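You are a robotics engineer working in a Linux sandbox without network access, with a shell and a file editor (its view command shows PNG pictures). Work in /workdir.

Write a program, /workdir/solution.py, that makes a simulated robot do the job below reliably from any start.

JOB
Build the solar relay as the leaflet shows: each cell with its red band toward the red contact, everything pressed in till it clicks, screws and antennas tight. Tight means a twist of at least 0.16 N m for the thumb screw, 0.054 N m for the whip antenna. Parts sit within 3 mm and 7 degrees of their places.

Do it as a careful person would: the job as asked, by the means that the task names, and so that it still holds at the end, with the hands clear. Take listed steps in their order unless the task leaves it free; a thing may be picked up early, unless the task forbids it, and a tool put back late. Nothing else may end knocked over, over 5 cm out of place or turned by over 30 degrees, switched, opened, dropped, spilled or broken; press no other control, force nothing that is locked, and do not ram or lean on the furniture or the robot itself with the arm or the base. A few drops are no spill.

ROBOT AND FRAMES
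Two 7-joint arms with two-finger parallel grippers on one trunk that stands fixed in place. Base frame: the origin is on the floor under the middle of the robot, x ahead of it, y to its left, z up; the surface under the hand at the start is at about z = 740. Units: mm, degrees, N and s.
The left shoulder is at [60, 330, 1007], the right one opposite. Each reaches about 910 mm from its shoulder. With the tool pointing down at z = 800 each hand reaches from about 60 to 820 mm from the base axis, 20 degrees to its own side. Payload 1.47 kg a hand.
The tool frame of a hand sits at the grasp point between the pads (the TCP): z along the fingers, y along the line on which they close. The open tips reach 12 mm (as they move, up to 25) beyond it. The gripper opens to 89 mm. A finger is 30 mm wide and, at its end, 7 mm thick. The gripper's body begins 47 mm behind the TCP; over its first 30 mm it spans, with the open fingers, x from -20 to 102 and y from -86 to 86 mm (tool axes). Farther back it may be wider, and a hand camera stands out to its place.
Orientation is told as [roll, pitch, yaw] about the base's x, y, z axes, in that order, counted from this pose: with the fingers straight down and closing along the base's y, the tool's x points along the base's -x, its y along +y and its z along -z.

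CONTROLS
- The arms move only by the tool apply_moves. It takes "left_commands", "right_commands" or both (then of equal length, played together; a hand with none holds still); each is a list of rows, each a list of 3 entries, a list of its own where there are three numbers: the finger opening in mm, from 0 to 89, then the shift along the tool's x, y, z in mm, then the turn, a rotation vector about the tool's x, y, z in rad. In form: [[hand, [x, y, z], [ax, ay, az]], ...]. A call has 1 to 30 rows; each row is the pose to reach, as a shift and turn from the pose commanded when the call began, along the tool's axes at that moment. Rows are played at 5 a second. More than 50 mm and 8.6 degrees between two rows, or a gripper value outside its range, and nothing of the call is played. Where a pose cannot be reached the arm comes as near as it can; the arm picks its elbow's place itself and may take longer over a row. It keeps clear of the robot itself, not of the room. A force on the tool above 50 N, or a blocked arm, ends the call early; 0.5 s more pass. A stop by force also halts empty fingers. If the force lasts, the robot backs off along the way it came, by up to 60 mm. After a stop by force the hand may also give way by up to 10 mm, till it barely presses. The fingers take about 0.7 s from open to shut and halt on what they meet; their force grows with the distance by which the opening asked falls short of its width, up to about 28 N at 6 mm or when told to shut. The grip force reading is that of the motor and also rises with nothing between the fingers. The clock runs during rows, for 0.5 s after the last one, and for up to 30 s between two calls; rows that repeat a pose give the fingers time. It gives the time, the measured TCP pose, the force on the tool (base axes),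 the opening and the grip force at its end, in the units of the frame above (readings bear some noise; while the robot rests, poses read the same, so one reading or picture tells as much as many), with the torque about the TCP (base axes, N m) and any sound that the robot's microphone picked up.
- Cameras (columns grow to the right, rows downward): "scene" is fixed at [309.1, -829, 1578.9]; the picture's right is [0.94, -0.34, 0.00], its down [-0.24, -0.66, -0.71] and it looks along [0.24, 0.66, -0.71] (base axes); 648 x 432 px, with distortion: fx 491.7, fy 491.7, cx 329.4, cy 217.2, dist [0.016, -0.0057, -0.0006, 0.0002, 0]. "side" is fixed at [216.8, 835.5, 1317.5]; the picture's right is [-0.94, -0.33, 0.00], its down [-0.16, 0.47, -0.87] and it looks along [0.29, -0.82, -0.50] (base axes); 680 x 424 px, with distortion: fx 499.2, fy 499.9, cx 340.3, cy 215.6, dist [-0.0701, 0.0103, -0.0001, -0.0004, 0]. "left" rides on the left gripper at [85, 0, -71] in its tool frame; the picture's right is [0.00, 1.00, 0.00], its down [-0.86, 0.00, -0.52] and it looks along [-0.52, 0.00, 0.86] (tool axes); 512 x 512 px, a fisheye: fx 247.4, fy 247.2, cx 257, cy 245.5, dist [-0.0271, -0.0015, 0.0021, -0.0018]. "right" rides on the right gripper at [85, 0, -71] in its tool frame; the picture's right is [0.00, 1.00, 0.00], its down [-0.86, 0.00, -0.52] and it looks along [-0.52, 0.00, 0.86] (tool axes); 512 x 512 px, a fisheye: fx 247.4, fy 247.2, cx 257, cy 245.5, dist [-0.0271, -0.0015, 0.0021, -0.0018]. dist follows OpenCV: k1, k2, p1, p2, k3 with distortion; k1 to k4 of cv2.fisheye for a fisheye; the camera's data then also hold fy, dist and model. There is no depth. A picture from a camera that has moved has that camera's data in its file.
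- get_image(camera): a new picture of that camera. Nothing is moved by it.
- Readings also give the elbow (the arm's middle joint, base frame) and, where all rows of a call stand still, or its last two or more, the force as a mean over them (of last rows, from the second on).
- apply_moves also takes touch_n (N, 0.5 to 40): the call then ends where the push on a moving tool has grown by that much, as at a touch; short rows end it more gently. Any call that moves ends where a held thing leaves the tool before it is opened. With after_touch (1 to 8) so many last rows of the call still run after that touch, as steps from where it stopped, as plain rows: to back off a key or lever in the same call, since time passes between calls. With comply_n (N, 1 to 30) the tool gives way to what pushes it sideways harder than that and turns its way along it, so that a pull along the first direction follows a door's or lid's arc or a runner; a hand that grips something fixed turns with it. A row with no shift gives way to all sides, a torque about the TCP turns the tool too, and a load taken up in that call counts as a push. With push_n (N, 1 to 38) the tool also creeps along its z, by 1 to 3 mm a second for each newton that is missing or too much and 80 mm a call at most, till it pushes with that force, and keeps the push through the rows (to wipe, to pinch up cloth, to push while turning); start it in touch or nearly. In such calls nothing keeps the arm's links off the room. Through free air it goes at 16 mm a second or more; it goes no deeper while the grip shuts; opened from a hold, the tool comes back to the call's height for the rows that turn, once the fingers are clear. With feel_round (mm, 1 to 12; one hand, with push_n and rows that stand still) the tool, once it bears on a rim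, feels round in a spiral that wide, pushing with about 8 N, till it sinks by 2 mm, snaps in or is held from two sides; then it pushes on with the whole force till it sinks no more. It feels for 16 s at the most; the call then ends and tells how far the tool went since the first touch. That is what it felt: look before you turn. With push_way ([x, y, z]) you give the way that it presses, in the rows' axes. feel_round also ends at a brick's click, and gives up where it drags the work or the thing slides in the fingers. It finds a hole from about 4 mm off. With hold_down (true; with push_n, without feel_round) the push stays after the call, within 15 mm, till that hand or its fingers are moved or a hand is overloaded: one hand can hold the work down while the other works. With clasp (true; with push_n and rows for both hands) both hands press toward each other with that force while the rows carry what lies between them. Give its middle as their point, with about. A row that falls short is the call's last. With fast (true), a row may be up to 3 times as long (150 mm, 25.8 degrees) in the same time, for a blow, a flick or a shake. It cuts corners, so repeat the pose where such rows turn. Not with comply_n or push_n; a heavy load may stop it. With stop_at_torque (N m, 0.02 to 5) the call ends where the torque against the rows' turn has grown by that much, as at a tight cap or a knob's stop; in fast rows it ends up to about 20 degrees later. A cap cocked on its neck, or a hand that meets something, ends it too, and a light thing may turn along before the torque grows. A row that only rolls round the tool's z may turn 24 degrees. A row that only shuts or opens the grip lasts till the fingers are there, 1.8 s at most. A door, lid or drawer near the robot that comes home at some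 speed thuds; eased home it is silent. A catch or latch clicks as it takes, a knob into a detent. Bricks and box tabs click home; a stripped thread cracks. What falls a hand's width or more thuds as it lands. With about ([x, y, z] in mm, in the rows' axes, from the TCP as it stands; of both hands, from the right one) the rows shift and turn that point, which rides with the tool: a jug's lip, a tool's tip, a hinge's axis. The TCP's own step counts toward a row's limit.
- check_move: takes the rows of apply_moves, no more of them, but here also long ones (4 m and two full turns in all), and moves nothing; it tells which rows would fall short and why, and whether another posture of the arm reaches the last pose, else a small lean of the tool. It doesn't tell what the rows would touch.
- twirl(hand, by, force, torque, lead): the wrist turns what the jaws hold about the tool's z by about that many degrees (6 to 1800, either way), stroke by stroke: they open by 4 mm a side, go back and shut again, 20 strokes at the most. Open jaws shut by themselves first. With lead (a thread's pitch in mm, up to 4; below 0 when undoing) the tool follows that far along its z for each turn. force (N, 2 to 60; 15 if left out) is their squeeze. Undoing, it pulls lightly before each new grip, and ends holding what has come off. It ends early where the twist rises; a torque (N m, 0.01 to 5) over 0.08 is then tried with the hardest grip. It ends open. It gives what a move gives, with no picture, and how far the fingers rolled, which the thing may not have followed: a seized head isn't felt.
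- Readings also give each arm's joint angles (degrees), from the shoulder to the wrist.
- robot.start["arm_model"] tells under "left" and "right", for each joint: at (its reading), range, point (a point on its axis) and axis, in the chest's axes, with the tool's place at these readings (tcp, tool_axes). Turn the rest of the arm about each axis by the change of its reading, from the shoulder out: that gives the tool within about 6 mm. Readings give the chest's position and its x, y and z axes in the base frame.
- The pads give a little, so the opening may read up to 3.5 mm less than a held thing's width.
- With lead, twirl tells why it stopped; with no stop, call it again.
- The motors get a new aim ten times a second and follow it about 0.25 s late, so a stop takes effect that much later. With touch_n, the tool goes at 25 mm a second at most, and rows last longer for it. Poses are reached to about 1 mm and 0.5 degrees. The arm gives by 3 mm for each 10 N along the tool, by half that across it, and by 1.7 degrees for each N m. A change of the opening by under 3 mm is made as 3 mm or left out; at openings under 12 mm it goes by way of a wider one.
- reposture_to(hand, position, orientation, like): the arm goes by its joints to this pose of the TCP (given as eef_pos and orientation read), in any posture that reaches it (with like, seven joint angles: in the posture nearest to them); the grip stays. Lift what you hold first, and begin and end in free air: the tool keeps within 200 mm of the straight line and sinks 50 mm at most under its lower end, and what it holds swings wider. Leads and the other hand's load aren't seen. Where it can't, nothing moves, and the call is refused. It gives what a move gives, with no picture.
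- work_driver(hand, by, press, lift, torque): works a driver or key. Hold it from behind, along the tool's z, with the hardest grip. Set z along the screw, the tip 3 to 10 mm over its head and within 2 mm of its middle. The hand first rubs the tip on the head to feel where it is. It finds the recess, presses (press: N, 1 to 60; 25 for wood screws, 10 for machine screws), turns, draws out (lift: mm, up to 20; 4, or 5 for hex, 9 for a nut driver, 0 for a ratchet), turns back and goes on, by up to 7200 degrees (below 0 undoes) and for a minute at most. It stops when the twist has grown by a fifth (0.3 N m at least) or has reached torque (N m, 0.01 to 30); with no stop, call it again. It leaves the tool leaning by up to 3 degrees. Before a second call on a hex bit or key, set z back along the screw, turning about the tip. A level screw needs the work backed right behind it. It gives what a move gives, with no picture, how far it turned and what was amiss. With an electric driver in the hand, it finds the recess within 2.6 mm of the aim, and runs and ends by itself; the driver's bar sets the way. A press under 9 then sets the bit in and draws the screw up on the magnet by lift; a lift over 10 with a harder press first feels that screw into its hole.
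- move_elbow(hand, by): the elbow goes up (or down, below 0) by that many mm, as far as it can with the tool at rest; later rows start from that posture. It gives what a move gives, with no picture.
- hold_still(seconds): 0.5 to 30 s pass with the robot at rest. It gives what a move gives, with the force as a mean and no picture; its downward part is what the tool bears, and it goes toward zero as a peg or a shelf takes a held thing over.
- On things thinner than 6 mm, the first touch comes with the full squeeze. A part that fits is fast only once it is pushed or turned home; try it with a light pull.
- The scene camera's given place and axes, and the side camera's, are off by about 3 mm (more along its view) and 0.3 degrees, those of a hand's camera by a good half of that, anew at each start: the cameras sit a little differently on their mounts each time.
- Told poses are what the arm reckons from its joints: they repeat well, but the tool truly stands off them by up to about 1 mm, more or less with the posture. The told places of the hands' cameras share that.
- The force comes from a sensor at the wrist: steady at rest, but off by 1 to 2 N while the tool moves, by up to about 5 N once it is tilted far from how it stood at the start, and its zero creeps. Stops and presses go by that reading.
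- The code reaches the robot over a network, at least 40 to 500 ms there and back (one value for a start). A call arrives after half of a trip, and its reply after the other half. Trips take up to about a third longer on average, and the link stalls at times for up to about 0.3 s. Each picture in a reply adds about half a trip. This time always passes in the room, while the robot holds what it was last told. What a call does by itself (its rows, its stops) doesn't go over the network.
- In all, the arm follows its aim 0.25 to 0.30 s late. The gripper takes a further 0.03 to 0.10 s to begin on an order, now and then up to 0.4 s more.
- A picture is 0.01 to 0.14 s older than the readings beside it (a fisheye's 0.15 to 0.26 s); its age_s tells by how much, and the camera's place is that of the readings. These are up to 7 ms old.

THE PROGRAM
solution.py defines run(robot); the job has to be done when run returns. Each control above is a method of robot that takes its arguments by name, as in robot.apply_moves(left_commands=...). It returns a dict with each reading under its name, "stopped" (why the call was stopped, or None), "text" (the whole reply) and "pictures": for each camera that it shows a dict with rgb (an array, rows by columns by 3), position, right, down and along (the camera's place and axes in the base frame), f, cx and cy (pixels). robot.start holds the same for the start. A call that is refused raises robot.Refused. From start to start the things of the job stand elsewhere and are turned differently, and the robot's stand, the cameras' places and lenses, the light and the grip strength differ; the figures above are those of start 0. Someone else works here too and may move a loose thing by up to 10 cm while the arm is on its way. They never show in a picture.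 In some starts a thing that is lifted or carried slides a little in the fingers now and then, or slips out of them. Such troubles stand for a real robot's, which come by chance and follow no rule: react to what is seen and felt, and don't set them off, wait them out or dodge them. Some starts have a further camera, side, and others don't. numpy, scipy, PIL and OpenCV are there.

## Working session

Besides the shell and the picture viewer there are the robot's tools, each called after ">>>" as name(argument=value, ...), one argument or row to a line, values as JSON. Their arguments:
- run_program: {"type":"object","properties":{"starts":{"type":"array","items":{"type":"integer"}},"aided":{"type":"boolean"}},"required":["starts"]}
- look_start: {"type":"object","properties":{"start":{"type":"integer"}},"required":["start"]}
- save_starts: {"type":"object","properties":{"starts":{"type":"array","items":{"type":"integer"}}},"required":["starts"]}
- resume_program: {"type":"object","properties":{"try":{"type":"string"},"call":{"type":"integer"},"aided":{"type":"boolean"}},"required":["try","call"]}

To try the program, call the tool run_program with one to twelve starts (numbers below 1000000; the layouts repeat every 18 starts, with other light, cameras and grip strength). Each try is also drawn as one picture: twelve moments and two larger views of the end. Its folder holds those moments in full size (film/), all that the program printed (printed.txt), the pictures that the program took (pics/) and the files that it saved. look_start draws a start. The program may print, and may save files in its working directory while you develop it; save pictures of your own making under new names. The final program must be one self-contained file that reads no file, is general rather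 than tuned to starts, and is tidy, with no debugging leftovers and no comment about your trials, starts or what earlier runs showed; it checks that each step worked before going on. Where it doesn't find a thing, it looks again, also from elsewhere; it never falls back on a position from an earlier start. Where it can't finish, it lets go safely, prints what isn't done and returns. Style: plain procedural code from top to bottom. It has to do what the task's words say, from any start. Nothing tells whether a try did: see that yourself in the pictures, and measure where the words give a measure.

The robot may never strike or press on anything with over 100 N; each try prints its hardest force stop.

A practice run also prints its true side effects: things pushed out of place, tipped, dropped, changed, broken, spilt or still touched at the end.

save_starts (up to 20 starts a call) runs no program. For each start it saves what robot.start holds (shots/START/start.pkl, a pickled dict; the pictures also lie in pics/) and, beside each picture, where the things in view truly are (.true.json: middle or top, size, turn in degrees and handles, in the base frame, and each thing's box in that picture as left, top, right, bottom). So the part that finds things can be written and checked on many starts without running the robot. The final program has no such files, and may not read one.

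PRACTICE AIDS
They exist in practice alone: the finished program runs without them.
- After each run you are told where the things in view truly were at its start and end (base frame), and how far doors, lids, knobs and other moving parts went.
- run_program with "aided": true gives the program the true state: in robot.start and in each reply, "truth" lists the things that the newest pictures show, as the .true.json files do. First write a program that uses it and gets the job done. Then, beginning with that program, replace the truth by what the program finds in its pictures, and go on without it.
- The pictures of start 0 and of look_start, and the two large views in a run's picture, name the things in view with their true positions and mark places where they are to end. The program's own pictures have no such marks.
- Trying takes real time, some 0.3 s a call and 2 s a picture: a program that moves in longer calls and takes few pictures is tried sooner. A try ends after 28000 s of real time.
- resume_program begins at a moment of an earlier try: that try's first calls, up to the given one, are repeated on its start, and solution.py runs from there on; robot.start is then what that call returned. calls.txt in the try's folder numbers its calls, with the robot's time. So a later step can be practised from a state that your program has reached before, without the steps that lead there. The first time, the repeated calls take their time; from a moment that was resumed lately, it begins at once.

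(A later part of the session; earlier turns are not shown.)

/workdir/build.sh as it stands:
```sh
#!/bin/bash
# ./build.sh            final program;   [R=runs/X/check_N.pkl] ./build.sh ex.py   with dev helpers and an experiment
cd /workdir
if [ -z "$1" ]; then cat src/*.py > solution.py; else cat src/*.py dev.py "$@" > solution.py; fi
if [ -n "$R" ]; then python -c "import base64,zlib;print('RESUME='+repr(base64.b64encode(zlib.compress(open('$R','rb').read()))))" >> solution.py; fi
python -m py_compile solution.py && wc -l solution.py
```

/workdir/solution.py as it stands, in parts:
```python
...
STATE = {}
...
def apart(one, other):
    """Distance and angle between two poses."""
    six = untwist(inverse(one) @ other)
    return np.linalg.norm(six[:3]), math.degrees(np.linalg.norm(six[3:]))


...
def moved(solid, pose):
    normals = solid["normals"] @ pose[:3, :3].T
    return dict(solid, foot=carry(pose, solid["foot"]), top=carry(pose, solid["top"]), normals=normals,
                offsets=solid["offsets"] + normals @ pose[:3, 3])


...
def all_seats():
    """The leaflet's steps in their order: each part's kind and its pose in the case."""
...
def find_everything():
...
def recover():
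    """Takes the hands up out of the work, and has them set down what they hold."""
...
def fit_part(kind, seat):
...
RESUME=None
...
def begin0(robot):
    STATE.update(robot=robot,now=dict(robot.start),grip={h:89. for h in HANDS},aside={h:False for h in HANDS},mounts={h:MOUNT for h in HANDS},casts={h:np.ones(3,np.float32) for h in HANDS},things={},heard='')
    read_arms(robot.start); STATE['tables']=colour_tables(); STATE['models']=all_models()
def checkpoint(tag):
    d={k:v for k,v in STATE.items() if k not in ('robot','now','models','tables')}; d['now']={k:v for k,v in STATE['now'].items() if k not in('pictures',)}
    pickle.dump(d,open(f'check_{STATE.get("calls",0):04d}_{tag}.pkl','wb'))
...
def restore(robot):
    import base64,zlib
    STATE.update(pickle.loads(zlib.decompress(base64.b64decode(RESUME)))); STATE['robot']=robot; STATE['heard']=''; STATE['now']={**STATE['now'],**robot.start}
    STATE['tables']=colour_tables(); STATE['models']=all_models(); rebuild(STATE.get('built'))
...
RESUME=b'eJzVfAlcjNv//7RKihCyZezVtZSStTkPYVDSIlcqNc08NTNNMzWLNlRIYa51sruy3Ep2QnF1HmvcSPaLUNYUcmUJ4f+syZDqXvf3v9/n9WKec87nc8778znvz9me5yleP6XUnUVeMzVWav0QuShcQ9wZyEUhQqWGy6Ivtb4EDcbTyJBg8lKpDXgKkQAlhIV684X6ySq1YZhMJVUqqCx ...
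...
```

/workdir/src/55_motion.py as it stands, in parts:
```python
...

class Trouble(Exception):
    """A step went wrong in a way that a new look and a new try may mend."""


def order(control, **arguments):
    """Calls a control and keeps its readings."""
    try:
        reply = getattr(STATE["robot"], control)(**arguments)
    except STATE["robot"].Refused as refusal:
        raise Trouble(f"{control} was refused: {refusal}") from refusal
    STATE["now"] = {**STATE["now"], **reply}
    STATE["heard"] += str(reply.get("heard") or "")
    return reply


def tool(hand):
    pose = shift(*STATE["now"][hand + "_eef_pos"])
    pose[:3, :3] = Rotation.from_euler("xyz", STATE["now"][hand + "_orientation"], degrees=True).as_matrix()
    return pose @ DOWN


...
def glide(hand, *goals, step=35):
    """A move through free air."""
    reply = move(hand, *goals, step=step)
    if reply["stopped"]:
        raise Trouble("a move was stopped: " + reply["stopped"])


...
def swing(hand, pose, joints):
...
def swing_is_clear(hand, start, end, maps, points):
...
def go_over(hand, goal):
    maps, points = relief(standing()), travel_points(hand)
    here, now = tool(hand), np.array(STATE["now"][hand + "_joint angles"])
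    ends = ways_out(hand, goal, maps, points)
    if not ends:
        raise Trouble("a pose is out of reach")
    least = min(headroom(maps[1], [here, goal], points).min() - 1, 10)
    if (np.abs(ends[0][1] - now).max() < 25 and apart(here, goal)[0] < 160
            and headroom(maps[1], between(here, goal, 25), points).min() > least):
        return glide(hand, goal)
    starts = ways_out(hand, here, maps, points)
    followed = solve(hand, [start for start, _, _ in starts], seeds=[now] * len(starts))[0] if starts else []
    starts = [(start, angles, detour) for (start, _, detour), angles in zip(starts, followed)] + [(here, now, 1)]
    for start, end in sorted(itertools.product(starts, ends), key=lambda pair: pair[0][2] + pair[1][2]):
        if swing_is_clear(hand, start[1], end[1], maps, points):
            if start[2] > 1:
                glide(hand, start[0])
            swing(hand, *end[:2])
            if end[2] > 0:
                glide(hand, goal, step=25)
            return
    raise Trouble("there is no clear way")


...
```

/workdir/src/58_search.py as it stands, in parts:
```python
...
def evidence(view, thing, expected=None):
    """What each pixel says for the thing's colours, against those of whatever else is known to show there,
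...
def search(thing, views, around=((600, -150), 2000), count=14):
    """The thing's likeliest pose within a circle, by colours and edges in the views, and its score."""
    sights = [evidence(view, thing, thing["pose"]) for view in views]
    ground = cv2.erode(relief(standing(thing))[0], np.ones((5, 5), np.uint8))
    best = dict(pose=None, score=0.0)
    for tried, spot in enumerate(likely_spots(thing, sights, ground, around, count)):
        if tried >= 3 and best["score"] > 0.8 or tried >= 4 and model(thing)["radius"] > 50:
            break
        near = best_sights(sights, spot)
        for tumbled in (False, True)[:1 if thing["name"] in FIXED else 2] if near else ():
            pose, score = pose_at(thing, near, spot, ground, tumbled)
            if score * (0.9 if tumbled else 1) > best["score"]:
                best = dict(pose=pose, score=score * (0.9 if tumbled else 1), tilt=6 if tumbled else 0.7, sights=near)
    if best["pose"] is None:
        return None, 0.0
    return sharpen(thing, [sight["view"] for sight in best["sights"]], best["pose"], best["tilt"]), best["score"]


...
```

```bash
cd /workdir; grep -v "^$" runs/017_start9/printed.txt | cut -c1-330 | head -90
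```

```text
screw0 right cost 5.7 lean 10 w 5 PASS t 742.3 call 417
   found 99 [0.5 -0.9 0 0 0.1 -1.1] ERR [ 0.  -0.1  0.4] 0 tilt 90
   down [0.4 -0.2 0.2] F [0.6 -0.4 -0.1] open 16.8 t 786.0
   shut [0.3 -0.2 0.1] F [0.5 -0.4 -0.1] open 4.8 t 787.1
   hold 101 [0.7 0 0.6 0 -2.3 0] -0.13 -0.01 0.15 ERR [ 0.  -0.1 -1.1] 32 tilt 35
   pass 102 [0.1 -0.1 0.8 -2.5 -0.5 0.3] 0.34 0.48
   down [0.2 0.3 0.1] F [0.2 0.6 0.4] open 35.2 t 806.4
   shut [0.2 0.4 0.2] F [-0.1 0.5 0.5] open 22.8 t 807.5
   hold 104 [0 0 -0.3 0 0 0] 1.06 1.09 0.38 ERR [ 0.9  0.7 -0.6] 1 tilt 1
   case 104 [8.7 1.5 -0.3 0 0 2.3] 0.13 0.09
TROUBLE the case with lid0 is not where it was
TROUBLE the case with lid0 is nowhere to be seen
TROUBLE the case with lid0 is nowhere to be seen
FAILED the screw could not be fitted
```

```bash
cd /workdir; wc -l runs/01[567]_start9/calls.txt; for r in 015 016 017; do echo $r; sed -n '344,346p;398,400p;416,419p' runs/${r}_start9/calls.txt | tr '\n' ';'; echo; done
```

```text
  516 runs/015_start9/calls.txt
  452 runs/016_start9/calls.txt
  503 runs/017_start9/calls.txt
 1471 total
015
344 591.4 s get_image;345 600.7 s apply_moves;346 604.6 s reposture_to;398 692.1 s apply_moves;399 693.8 s reposture_to;400 694.5 s get_image;416 721.3 s reposture_to;417 721.9 s get_image;418 724.5 s reposture_to;419 725.2 s get_image;
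016
344 591.4 s get_image;345 622.5 s apply_moves;346 624.7 s reposture_to;398 716.1 s apply_moves;399 717.1 s apply_moves;400 719.1 s apply_moves;416 743.6 s apply_moves;417 744.3 s get_image;418 749.9 s apply_moves;419 753.5 s reposture_to;
017
344 591.4 s get_image;345 622.5 s apply_moves;346 624.7 s reposture_to;398 713.6 s apply_moves;399 714.6 s apply_moves;400 716.5 s apply_moves;416 741.6 s apply_moves;417 742.3 s get_image;418 773.4 s apply_moves;419 774.7 s apply_moves;
```

View /workdir/runs/017_start9/film.png

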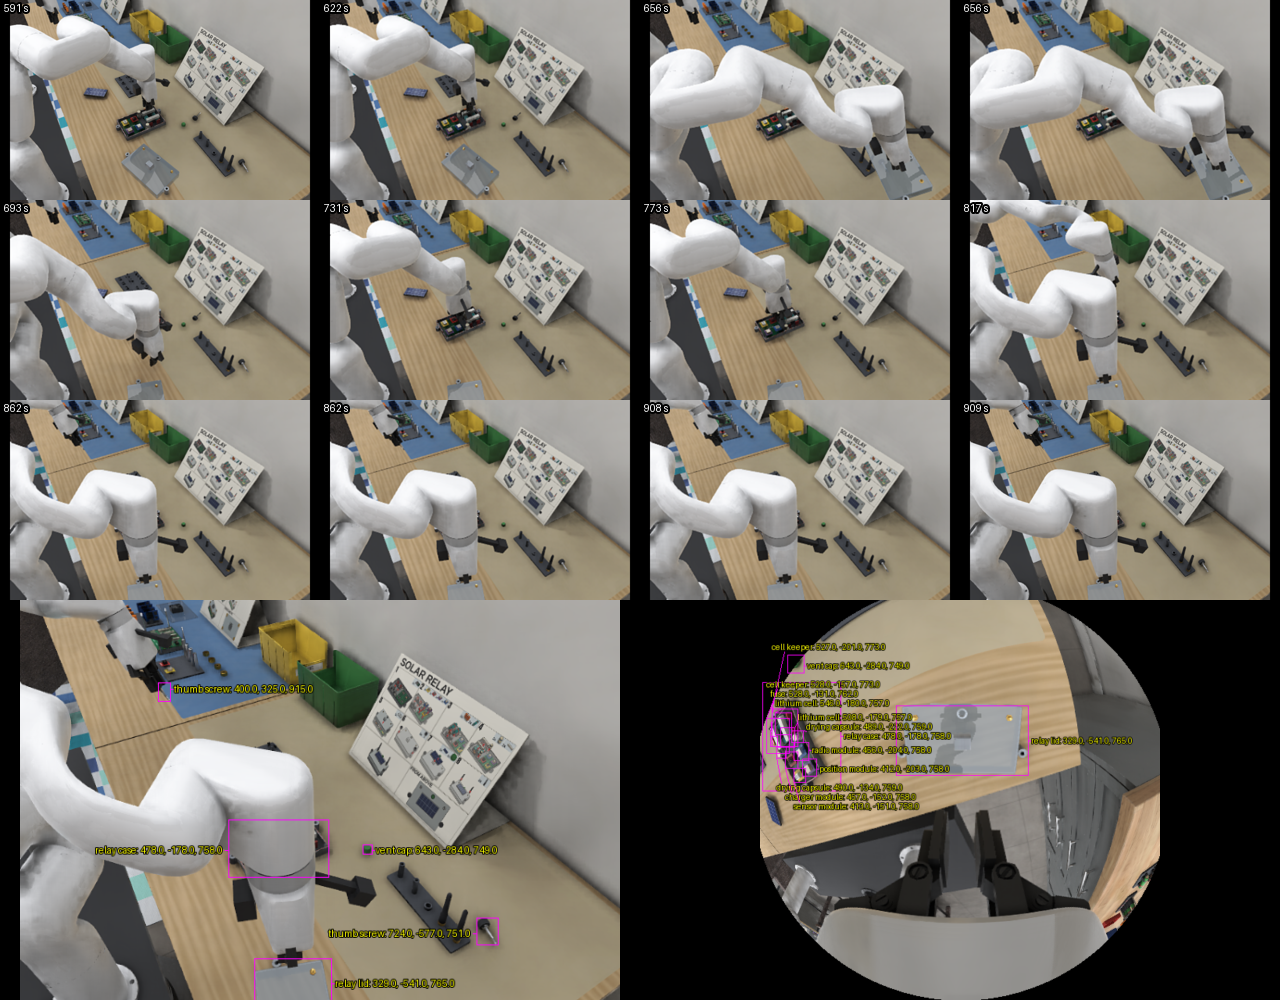

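```bash
cd /workdir; python - <<'E'
p='src/58_search.py'; s=open(p).read()
s=s.replace('sights = [evidence(view, thing, thing["pose"]) for view in views]','sights = [evidence(view, thing, thing.get("last") if thing["pose"] is None else thing["pose"]) for view in views]')
open(p,'w').write(s)
p='src/55_motion.py'; s=open(p).read()
s=s.replace('''class Trouble(Exception):
    """A step went wrong in a way that a new look and a new try may mend."""
''','''class Trouble(Exception):
    """A step went wrong in a way that a new look and a new try may mend."""


class Refusal(Trouble):
    """The robot would not play a call; nothing moved."""
''').replace('raise Trouble(f"{control} was refused','raise Refusal(f"{control} was refused')
s=s.replace('''        if swing_is_clear(hand, start[1], end[1], maps, points):
            if start[2] > 1:
                glide(hand, start[0])
            swing(hand, *end[:2])
            if end[2] > 0:
                glide(hand, goal, step=25)
            return
''','''        if end[2] > refused and swing_is_clear(hand, start[1], end[1], maps, points):
            if apart(tool(hand), start[0])[0] > 5:
                glide(hand, start[0])
            try:
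                swing(hand, *end[:2])
            except Refusal:
                refused = end[2] + 30
                continue
            if end[2] > 0:
                glide(hand, goal, step=25)
            return
''').replace('''    for start, end in sorted(itertools.product(starts, ends)''','''    refused = -1
    for start, end in sorted(itertools.product(starts, ends)''')
open(p,'w').write(s)
E
cat > ex.py <<'E'
def run(robot):
    if RESUME: restore(robot)
    else: begin0(robot); find_everything()
    seats=all_seats()
    for number in [n for n in STEPS if n>=STATE.get('number',0)]:
        STATE['number']=number; checkpoint(f'step{number}')
        try: fit_part(*seats[number])
        except Trouble as e:
            print('FAILED',e)
            try: recover()
            except Trouble as e: print('FAILED to recover',e); break
    STATE['number']=18; checkpoint('end')
    print('\n'*3000)
E
cat > rb.sh <<'E'
#!/bin/bash
# rb.sh "runs/X/check.pkl or empty" STEPS [ex file]
cd /workdir; R=$1 ./build.sh ${3:-ex.py}; echo "STEPS=$2" >> solution.py
E
./rb.sh "" "[4,11,12,13,14,15,16,17]"
```

```text
2043 solution.py
```

>>> run_program(
  starts=[5,1],
  aided=true,
)

```text
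start 5: the program crashed; ended at 1221 s after 477 calls; force stops 1, the hardest at 50 N; side effects: none; picture: runs/018_start5/film.png
truly, at the start (base frame, mm): relay case middle [567.0, -179.0, 758.0], turned -85.0 degrees; drying capsule middle [461.0, -111.0, 755.0], turned -14.0 degrees; drying capsule middle [716.0, 276.0, 755.0], turned 146.0 degrees; relay lid middle [579.0, -484.0, 765.0], turned -109.0 degrees; radio module middle [742.0, -111.0, 749.0], turned -104.0 degrees; position module middle [438.0, -217.0, 749.0], turned -15.0 degrees; charger module middle [721.0, -23.0, 750.0], turned 8.0 degrees; sensor module middle [482.0, 233.0, 750.0], turned 168.0 degrees; lithium cell middle [435.0, 82.0, 749.0], turned 11.0 degrees; lithium cell middle [661.0, 294.0, 749.0], turned -19.0 degrees; fuse middle [408.0, -109.0, 743.0], turned 54.0 degrees; cell keeper middle [412.0, -28.0, 746.0], turned -15.0 degrees; cell keeper middle [691.0, 171.0, 746.0], turned -69.0 degrees; thumb screw middle [679.0, -133.0, 751.0], turned 175.0 degrees; thumb screw middle [876.0, -494.0, 751.0], turned 34.0 degrees; vent cap middle [743.0, -193.0, 749.0], turned 117.0 degrees
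truly, at the end (base frame, mm): relay case middle [577.0, -172.0, 758.0], turned -87.0 degrees; drying capsule middle [461.0, -111.0, 755.0], turned -14.0 degrees; drying capsule middle [716.0, 276.0, 755.0], turned 146.0 degrees; relay lid middle [577.0, -172.0, 785.0], turned -87.0 degrees; radio module middle [742.0, -111.0, 749.0], turned -104.0 degrees; position module middle [438.0, -217.0, 749.0], turned -15.0 degrees; charger module middle [721.0, -23.0, 750.0], turned 8.0 degrees; sensor module middle [482.0, 233.0, 750.0], turned 168.0 degrees; lithium cell middle [435.0, 82.0, 749.0], turned 11.0 degrees; lithium cell middle [661.0, 294.0, 749.0], turned -19.0 degrees; fuse middle [533.0, -125.0, 766.0], turned 94.0 degrees; cell keeper middle [356.0, 45.0, 746.0], turned -2.0 degrees; cell keeper middle [691.0, 171.0, 746.0], turned -69.0 degrees; thumb screw middle [563.0, -276.0, 779.0], turned -111.0 degrees; thumb screw middle [551.0, -70.0, 779.0], turned -131.0 degrees; vent cap middle [622.0, -169.0, 800.0], turned -3.0 degrees
0.9] open 9.6 t 1050.8
   hold 81 [0 0 -2.2 0 0 0] 1.08 1.10 0.54 
   case 81 [2.7 -0.6 -0.4 -0.1 0.2 0] 1.11 0.58
   hold 82 [0 0.1 -0.1 0 0 0] 1.24 1.25 0.59 
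   case 82 [-0.4 -0.3 -0.4 0 0.1 0] 1.12 0.56
   over [-0.2 0.1 9.4] F [0.1 -0.4 0.7] open 9.6 t 1064.2
   touch [0.3 0.3 5.3] F [0.1 0.3 0.8] open 9.6 t 1066.0
   enter [0.4 0.2 5.4] F [-0.4 0.6 4.2] open 9.6 t 1067.8
   thread [0.6 1.0 1.0] F [0.7 -0.1 1.4] open 9.6 t 1069.2
   hold [-0.6  0.1 89.5 -0.   0.1 -0. ]
     >> twirl fingers rolled: 1052.0 strokes: 9 stopped: the twist at the wrist rose to the torque asked for
   twirled [-0.5 1.3 -0.5] F [0 -0.4 0.6] open 15.2 t 1143.4
       [0.02, 0.0, -0.03] the twist at the wrist rose to the torque asked for ['stopped', 'text', 'time', 'chest position', 'chest axes', 'stops so far', 'fingers rolled', 'strokes', 'truth', 'pictures']
   seen 83 1.27 
antenna1 right cost 0.6 lean 0 w 9.5  t 1145.2 call 438
   found 84 [-0.3 0.8 0.1 -0.4 -0.5 0.8] 
   down [-0.4 -0.4 -0.4] F [-0.3 0.3 0.2] open 21.2 t 1169.4
   shut [-0.3 -0.1 -0.2] F [-0.2 0.4 0.5] open 10.0 t 1170.6
     >> reposture_to stopped (right hand): the held thing left the tool
TROUBLE the antenna1 slipped out of the fingers
Traceback (most recent call last):
  File "solution.py", line 2037, in run
    try: fit_part(*seats[number])
         ~~~~~~~~^^^^^^^^^^^^^^^^
  File "solution.py", line 1961, in fit_part
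    turned = take_up(thing, seat)
  File "solution.py", line 1789, in take_up
    plan = plan_carry(thing, STATE["things"]["case0"]["pose"] @ seat)
  File "solution.py", line 1612, in plan_carry
    plans = plans or plan_rescue(thing, maps)
                     ~~~~~~~~~~~^^^^^^^^^^^^^
  File "solution.py", line 1589, in plan_rescue
    totals = costs + reach_costs(hand, poses, maps)
                     ~~~~~~~~~~~^^^^^^^^^^^^^^^^^^^
  File "solution.py", line 1421, in reach_costs
    return np.where(arm_room(maps, hand, joints) > 15, costs, np.inf)
                    ~~~~~~~~^^^^^^^^^^^^^^^^^^^^
  File "solution.py", line 755, in arm_room
    return above(maps[2], (spine[:, :, None] + around).reshape(len(joints), -1, 3))
                          ~~~~~~~~~~~~~~~~~~~~~~~~~~~~~~~~~~~~^^^^^^^^^^^^^^^^^^^^
ValueError: cannot reshape array of size 0 into shape (0,newaxis,3)

start 1: the program ran to its end; ended at 1306 s after 460 calls; force stops 1, the hardest at 50 N; side effects: relay whip0 is still touched; picture: runs/018_start1/film.png
truly, at the start (base frame, mm): relay case middle [429.0, -157.0, 758.0], turned 22.0 degrees; drying capsule middle [668.0, -179.0, 755.0], turned -58.0 degrees; drying capsule middle [680.0, -50.0, 755.0], turned -109.0 degrees; relay lid middle [542.0, -390.0, 765.0], turned 85.0 degrees; radio module middle [427.0, 123.0, 749.0], turned -127.0 degrees; position module middle [365.0, 22.0, 749.0], turned -108.0 degrees; charger module middle [557.0, 254.0, 750.0], turned -91.0 degrees; sensor module middle [509.0, 232.0, 750.0], turned 172.0 degrees; lithium cell middle [742.0, 230.0, 749.0], turned -176.0 degrees; lithium cell middle [722.0, 7.0, 749.0], turned -84.0 degrees; fuse middle [589.0, -245.0, 743.0],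 turned 134.0 degrees; cell keeper middle [428.0, -13.0, 746.0], turned 111.0 degrees; cell keeper middle [631.0, -89.0, 746.0], turned 91.0 degrees; thumb screw middle [617.0, -625.0, 751.0], turned -98.0 degrees; thumb screw middle [697.0, -119.0, 751.0], turned 63.0 degrees; vent cap middle [654.0, -570.0, 749.0], turned 159.0 degrees
truly, at the end (base frame, mm): relay case middle [317.0, -537.0, 855.0], turned 16.0 degrees; drying capsule middle [668.0, -179.0, 755.0], turned -58.0 degrees; drying capsule middle [680.0, -50.0, 755.0], turned -109.0 degrees; relay lid middle [334.0, -543.0, 875.0], turned 16.0 degrees; radio module middle [427.0, 124.0, 749.0], turned -121.0 degrees; position module middle [365.0, 22.0, 749.0], turned -108.0 degrees; charger module middle [557.0, 254.0, 750.0], turned -91.0 degrees; sensor module middle [509.0, 232.0, 750.0], turned 172.0 degrees; lithium cell middle [742.0, 230.0, 749.0], turned -176.0 degrees; lithium cell middle [722.0, 7.0, 749.0], turned -84.0 degrees; fuse middle [424.0, -255.0, 743.0], turned 31.0 degrees; cell keeper middle [427.0, -13.0, 746.0], turned 111.0 degrees; cell keeper middle [631.0, -89.0, 746.0], turned 91.0 degrees; thumb screw middle [412.0, -537.0, 804.0], turned -81.0 degrees; thumb screw middle [251.0, -583.0, 925.0], turned -24.0 degrees; vent cap middle [342.0, -503.0, 901.0], turned -120.0 degrees
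```

```bash
cd /workdir; grep -v "^$\|^   down\|^   over" runs/018_start5/printed.txt | cut -c1-400 | head -120
```

```text
fuse0 left cost 8.1 lean 0 w 19 PASS t 45.0 call 26
   found 13 [-0.9 -1.4 0 0 0.1 1.5] ERR [-1.  -1.6  0. ] 0 tilt 90
   shut [0.1 0.1 0.3] F [-0.3 -0.9 1.3] open 18.8 t 90.2
   hold 15 [-3.4 0 3.5 0 0 0] 1.13 1.17 0.34 ERR [-0.  -1.  -4.8] 45 tilt 45
   pass 16 [0.7 0 5.9 0.5 -0.2 -0.1] 0.78 0.49
   shut [-0.3 -0.5 -0.8] F [-1.9 2.2 0.7] open 18.8 t 111.5
   hold 18 [0 0 0.9 0 0 0] 0.89 0.93 0.27 ERR [ 0.5 -0.9  0.2] 1 tilt 0
   case 18 [1.4 -1.2 1.9 0.2 0.4 -0.1] 1.75 0.59
   hold 19 [0 0 0.3 0 0 0] 0.95 1.00 0.54 ERR [-0.1 -0.4  0.4] 1 tilt 0
   case 19 [-0.1 0 -0.1 0.1 0.2 0] 1.90 0.57
   touch [0 0.1 6.9] F [0.5 0.3 -0.8] open 18.8 t 127.4
   enter [0.8 0.5 5.3] F [-1.2 -0.5 10.7] open 18.8 t 129.2
   25 N [3.0 0.6 1.6] F [-1.1 -1.0 22.1] open 18.8 t 130.9
   38 N [3.0 0.5 -3.0] F [-0.5 -0.5 33.7] open 18.8 t 132.7
   eased [6.2 2.7 7.4] [0.9 0.4 0.5] F [-14.0 -6.2 19.3] open 18.8 t 134.5
   eased [6.2 2.7 7.4] [4.1 1.9 0.2] F [-7.8 -3.4 11.0] open 18.8 t 136.3
   top touch [0.5 -0.1 4.5] F [0.4 0.2 0.4] open 0.0 t 146.3
   top 20 [3.7 0.2 3.7] F [-1.6 -1.8 18.7] open 0.0 t 148.1
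   top 38 [7.0 0.2 2.4] F [0.8 -1.5 35.5] open 0.0 t 149.9
   top more [7.7 0.1 2.3] F [-0.7 -2.3 39.3] open 0.0 t 151.7
   eased [6.0 2.5 7.6] [1.1 0.5 0.6] F [-15.5 -8.0 21.7] open 0.0 t 153.5
TROUBLE the fuse does not go home
fuse0 right cost 2.2 lean 23 w 19  t 160.8 call 81
   found 22 [-0.1 -0.6 0.6 -3.9 -2.2 0.9] ERR [-0.2 -0.6  1.9] 22 tilt 22
   shut [0.4 -0.3 0.1] F [1.3 -0.5 -0.8] open 19.2 t 175.1
   hold 24 [0 0 3.0 0 0 0] 0.79 0.83 0.29 ERR [-0.5 -1.4 -2. ] 0 tilt 5
   case 24 [-1.1 0.5 -0.1 0.1 0 -0.1] 1.89 0.63
   hold 25 [0 0 -0.2 0 0 0] 0.85 0.90 0.51 ERR [-1.2 -1.4 -0.8] 0 tilt 5
   case 25 [0 -0.3 -0.2 -0.1 0 0] 1.98 0.58
   touch [0.2 -0.3 5.9] F [0.9 0.2 -0.8] open 19.2 t 188.5
   enter [0.7 -0.1 4.2] F [-1.1 -0.9 11.1] open 19.2 t 190.3
   25 N [3.4 0.6 0.3] F [-1.5 -0.8 22.7] open 18.8 t 192.1
   38 N [3.6 0.9 -4.6] F [-1.4 -1.1 35.7] open 18.8 t 193.9
   eased [6.1 2.7 7.4] [1.1 0.3 0.6] F [-14.5 -6.9 20.9] open 18.8 t 195.7
   eased [6.1 2.7 7.5] [5.0 2.1 -0.1] F [-6.9 -3.3 9.4] open 18.8 t 197.5
   top touch [0.3 0 5.4] F [0.2 0 0.2] open 0.0 t 205.5
   top 20 [5.4 0.3 3.8] F [0.4 -2.0 18.4] open 0.0 t 207.3
   top 38 [7.8 0.5 2.7] F [0.4 -1.5 35.0] open 0.0 t 209.1
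   top more [7.8 0.4 2.6] F [-0.5 -1.0 38.4] open 0.0 t 210.9
     >> apply_moves stopped in row 5 (right hand): the force on the tool passed its limit at 50 N 
   eased [6.0 2.5 7.6] [3.7 1.5 1.2] F [0.2 -0.1 0] open 0.0 t 213.0
TROUBLE the fuse does not go home
fuse0 right cost 3.4 lean 42 w 19  t 220.3 call 119
   found 28 [0 0.3 0.2 1.7 0.5 -1.5] ERR [0.6 0.7 0.9] 42 tilt 42
   shut [-0.6 0.3 -0.1] F [1.3 1.6 -2.2] open 19.6 t 236.3
   hold 30 [0 0 1.7 0 0 0] 0.86 0.91 0.36 ERR [-0.8  0.9 -0.7] 0 tilt 6
   case 30 [-1.7 1.1 0.7 0.1 0 -0.3] 1.84 0.63
   hold 31 [0 0 0 0 0 0] 0.95 0.95 0.48 ERR [ 0.5  0.3 -0.2] 0 tilt 6
   case 31 [0.1 0.5 0.2 0.4 0 -0.1] 1.91 0.56
   touch [-0.2 -0.2 6.3] F [-0.2 0 -0.2] open 19.2 t 249.1
   enter [0.9 0.9 3.7] F [-0.9 0.7 10.3] open 19.2 t 250.9
   25 N [1.8 0.6 0.8] F [-2.4 -0.8 22.4] open 19.2 t 252.7
   38 N [2.7 0.2 -6.1] F [-4.3 -2.6 37.7] open 18.8 t 254.5
   eased [6.1 2.7 7.4] [1.7 0.9 0.3] F [-14.0 -7.1 21.0] open 18.8 t 256.3
   eased [6.1 2.7 7.4] [2.4 1.0 0.1] F [-10.6 -5.5 13.8] open 18.8 t 258.1
   top touch [-0.2 -0.8 4.1] F [0.2 0.2 0.1] open 0.0 t 267.6
   top 20 [4.0 -0.4 3.4] F [-0.6 -1.9 19.5] open 0.0 t 269.4
   top 38 [6.2 -0.3 2.6] F [-0.5 -0.9 36.1] open 0.0 t 271.2
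   top more [6.2 -0.3 2.5] F [-2.8 -1.7 40] open 0.0 t 272.9
   eased [5.9 2.5 7.7] [9.1 2.5 0.8] F [0.8 -1.8 12.5] open 0.0 t 274.8
TROUBLE the fuse does not go home
FAILED the fuse could not be fitted
lid0 right cost 0.3 lean 0 w 26  t 277.8 call 156
   found 32 [-0.9 -0.9 0.3 -0.6 -0.4 0.1] ERR [ 0.6 -1.   0.9] 1 tilt 0
   shut [0.2 0.2 0.4] F [-1.3 1.0 1.1] open 26.0 t 294.0
   hold 34 [0 -0.1 0.7 0 0 0] 1.20 1.20 0.37 ERR [ 0.6  0.1 -0.6] 0 tilt 0
   case 34 [-0.4 -1.8 -1.2 -0.2 -0.1 -0.4] 1.99 0.65
   hold 35 [0 0 0.1 0 0 0] 1.24 1.28 0.40 ERR [ 0.4  0.4 -0.7] 0 tilt 0
   case 35 [0 -0.1 0.1 0.1 -0.1 0] 1.65 0.58
   touch [0.2 0.4 0.9] F [1.0 -0.1 -1.6] open 26.0 t 308.9
   enter [1.0 0.5 0.4] F [-0.9 0.4 7.9] open 26.0 t 310.8
   eased [5.7 1.7 8.0] [0.3 0.1 -0.1] F [-4.8 -0.7 3.7] open 26.0 t 312.6
   eased [5.7 1.7 8.0] [0.4 -0.1 0.1] F [-3.1 -0.2 2.0] open 26.0 t 314.4
   seen 36 1.24 ERR [ 0.4  0.1 -0.5] 1 tilt 0
screw0 right cost 9.9 lean 25 w 23 STOP t 318.4 call 180
   found 37 [-1.3 0.5 -0.1 -0.1 0.1 -0.3] ERR [-0.4  0.1  0.4] 0 tilt 90
   shut [-0.5 -1.0 0.2] F [-1.3 0.2 -0.1] open 22.0 t 337.5
   hold 39 [-1.2 0 3.4 0 0 0] 0.95 0.98 0.28 ERR [ 0.  -0.5 -0.6] 78 tilt 87
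   put [0.1 -0.4 -1.6] F [-0.6 1.3 0] open 22.0 t 349.7
screw0 right cost 4.1 lean 0 w 5 PASS t 353.1 call 196
   found 40 [0.3 -1.7 -0.5 -1.8 -2.7 -0.1] ERR [ 0.3 -0.7 -0.1] 90 tilt 90
   shut [0.1 -0.1 0.3] F [0.2 0.2 -0.3] open 4.8 t 370.6
     REFUSED reposture_to {'hand': 'right', 'position': '[460 -20.5 840.7]', 'orientation': '[0 45.0 -90]', 'like': '[26.3 12.8 0 131.6 76.0 40.8 -126.9]'} from [373.9 -328.6 815.1] [-2.9 1.7 89.8] [2.8 -15.0 -2.1 162.2 -4.5 30 94.8] [329.9 539.8 1000.1] [0 0.2 -160.1] [-36.1 -26.4 -1.5 136.6 -0.7 69.5 -17.3]
     REFUSED reposture_to {'hand': 'right', 'position': '[460 -20.5 895.7]', 'orientation': '[0 45.0 -90]', 'like': '[25.6 5.3 0 132.0 68.2 43.3 -117.0]'} from [376.2 -328.8 794.3] [-3.0 1.8 89.8] [2.4 -10.1 -1.9 162.5 -5.2 24.7 95.4] [329.9 539.7 1000.1] [0 0.2 -160.1] [-36.1 -26.4 -1.5 136.7 -0.7 69.5 -17.3]
     REFUSED reposture_to {'hand': 'right', 'position': '[460 -20.5 930.7]', 'orientation': '[0 45.0 -90]', 'like': '[25.1 1.2 0 131.3 63.5 45.6 -111.0]'} from [376.2 -328.8 794.3] [-3.0 1.8 89.8] [2.4 -10.1 -1.9 162.5 -5.2 24.7 95.4] [329.9 539.7 1000.1] [0 0.2 -160.1] [-36.1 -26.4 -1.5 136.7 -0.7 69.5 -17.3]
   hold 42 [-3.4 0 3.4 0 0 0] 1.09 1.14 0.36 ERR [ 0.8 -0.3 -4.3] 45 tilt 47
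   pass 43 [0.4 -0.7 4.2 0 0.3 -0.3] 0.52 0.31
   shut [-0.2 -0.1 0] F [-2.4 -0.2 1.0] open 22.4 t 396.7
   hold 45 [0 0 0.5 0 0 0] 0.90 0.97 0.36 ERR [-0.4 -0.  -0.4] 3 tilt 2
   case 45 [0.6 -1.0 0.2 0 0.1 0.1] 0.79 0.46
   hold 46 [0 0 -0.1 0 0 0] 0.88 0.97 0.48 ERR [-0.3  0.2  0.3] 3 tilt 2
   case 46 [0 -0.1 0.3 0 0.1 0.1] 0.79 0.43
   touch [0.2 -0.8 34.6] F [-0.2 -0.5 0.4] open 22.4 t 414.5
   enter [-1.0 0.3 31.2] F [-0.1 -0.3 0.2] open 22.4 t 416.3
   thread [-0.2 -0.1 3.1] F [0.4 -0.1 0.7] open 22.4 t 420.3
   hold [ 0.1 -0.  65.5  0.   0.1  0. ]
   regrip [-0.1 -0.5 -0.4] F [0.1 -0.4 0.5] open 22.8 t 432.0
     >> twirl fingers rolled: 1070.0 strokes: 7
   twirled [0.6 1.1 -0.6] F [-0.3 -0.4 0.5] open 34.4 t 492.7
      ERR [ 0.6 -0.4 -0.8] 5 tilt 0 [0.06, -0.05, -0.01] None ['stopped', 'text', 'time', 'chest position', 'chest axes', 'stops so far', 'fingers rolled', 'strokes', 'truth', 'pictures']
     >> twirl fingers rolled: 1090.0 strokes: 7
   twirled [-1.5 1.5 -0.6] F [0 -0.5 0.5] open 34.4 t 562.0
      ERR [ 1.6 -1.4  1.2] 7 tilt 0 [0.06, 0.0, -0.01] None ['stopped', 'text', 'time', 'chest position', 'chest axes', 'stops so far', 'fingers rolled', 'strokes', 'truth', 'pictures']
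     >> twirl fingers rolled: 10.0 strokes: 2 stopped: the twist at the wrist rose to the torque asked for
   twirled [-1.7 2.1 -1.0] F [-0.3 -0.2 0.2] open 34.4 t 582.0
      ERR [ 1.6 -1.4  1.2] 1 tilt 0 [0.01, -0.04, -0.02] the twist at the wrist rose to the torque asked for ['stopped', 'text', 'time', 'chest position', 'chest axes', 'stops so far', 'fingers rolled', 'strokes', 'truth', 'pictures']
   seen 47 1.22 ERR [ 1.6 -1.4  1.2] 1 tilt 0
screw1 left cost 5.1 lean 30 w 5 PASS t 583.8 call 249
   found 48 [-2.0 -0.8 0 0 0 0.2] ERR [-1.1 -1.2  0.4] 1 tilt 90
   shut [0.9 0.4 0.6] F [-0.4 -0.4 0.2] open 4.8 t 600.9
   hold 50 [0 0 0 0 0 0] 1.20 1.21 0.45 ERR [-0.4 -0.3 -1.2] 45 tilt 45
   pass 51 [0.2 -3.1 3.0 1.7 -1.1 -1.0] 0.60 0.41
   shut [0.5 0.8 0.1] F [-0.6 2.6 0.2] open 22.8 t 623.0
   hold 53 [0 0 3.0 0 0 0] 1.04 1.06 0.42 ERR [-0.3 -0.   0.3] 1 tilt 2
   case 53 [-1.4 0.2 0.4 0 0 0.1] 0.81 0.66
   hold 54 [0 0 0.1 0 0 0] 1.03 1.08 0.39 ERR [-0.8  1.3  0.3] 1 tilt 3
   case 54 [-0.3 0.2 0 0.1 0.1 -0.1] 0.89 0.63
   touch [-0.6 0.7 4.2] F [0 0.9 -2.7] open 22.4 t 643.6
   enter [-0.1 0.4 4.2] F [-0.6 1.4 3.5] open 22.4 t 645.4
   thread [-0.5 0.6 4.3] F [0.6 0.2 -0.6] open 22.4 t 646.5
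```

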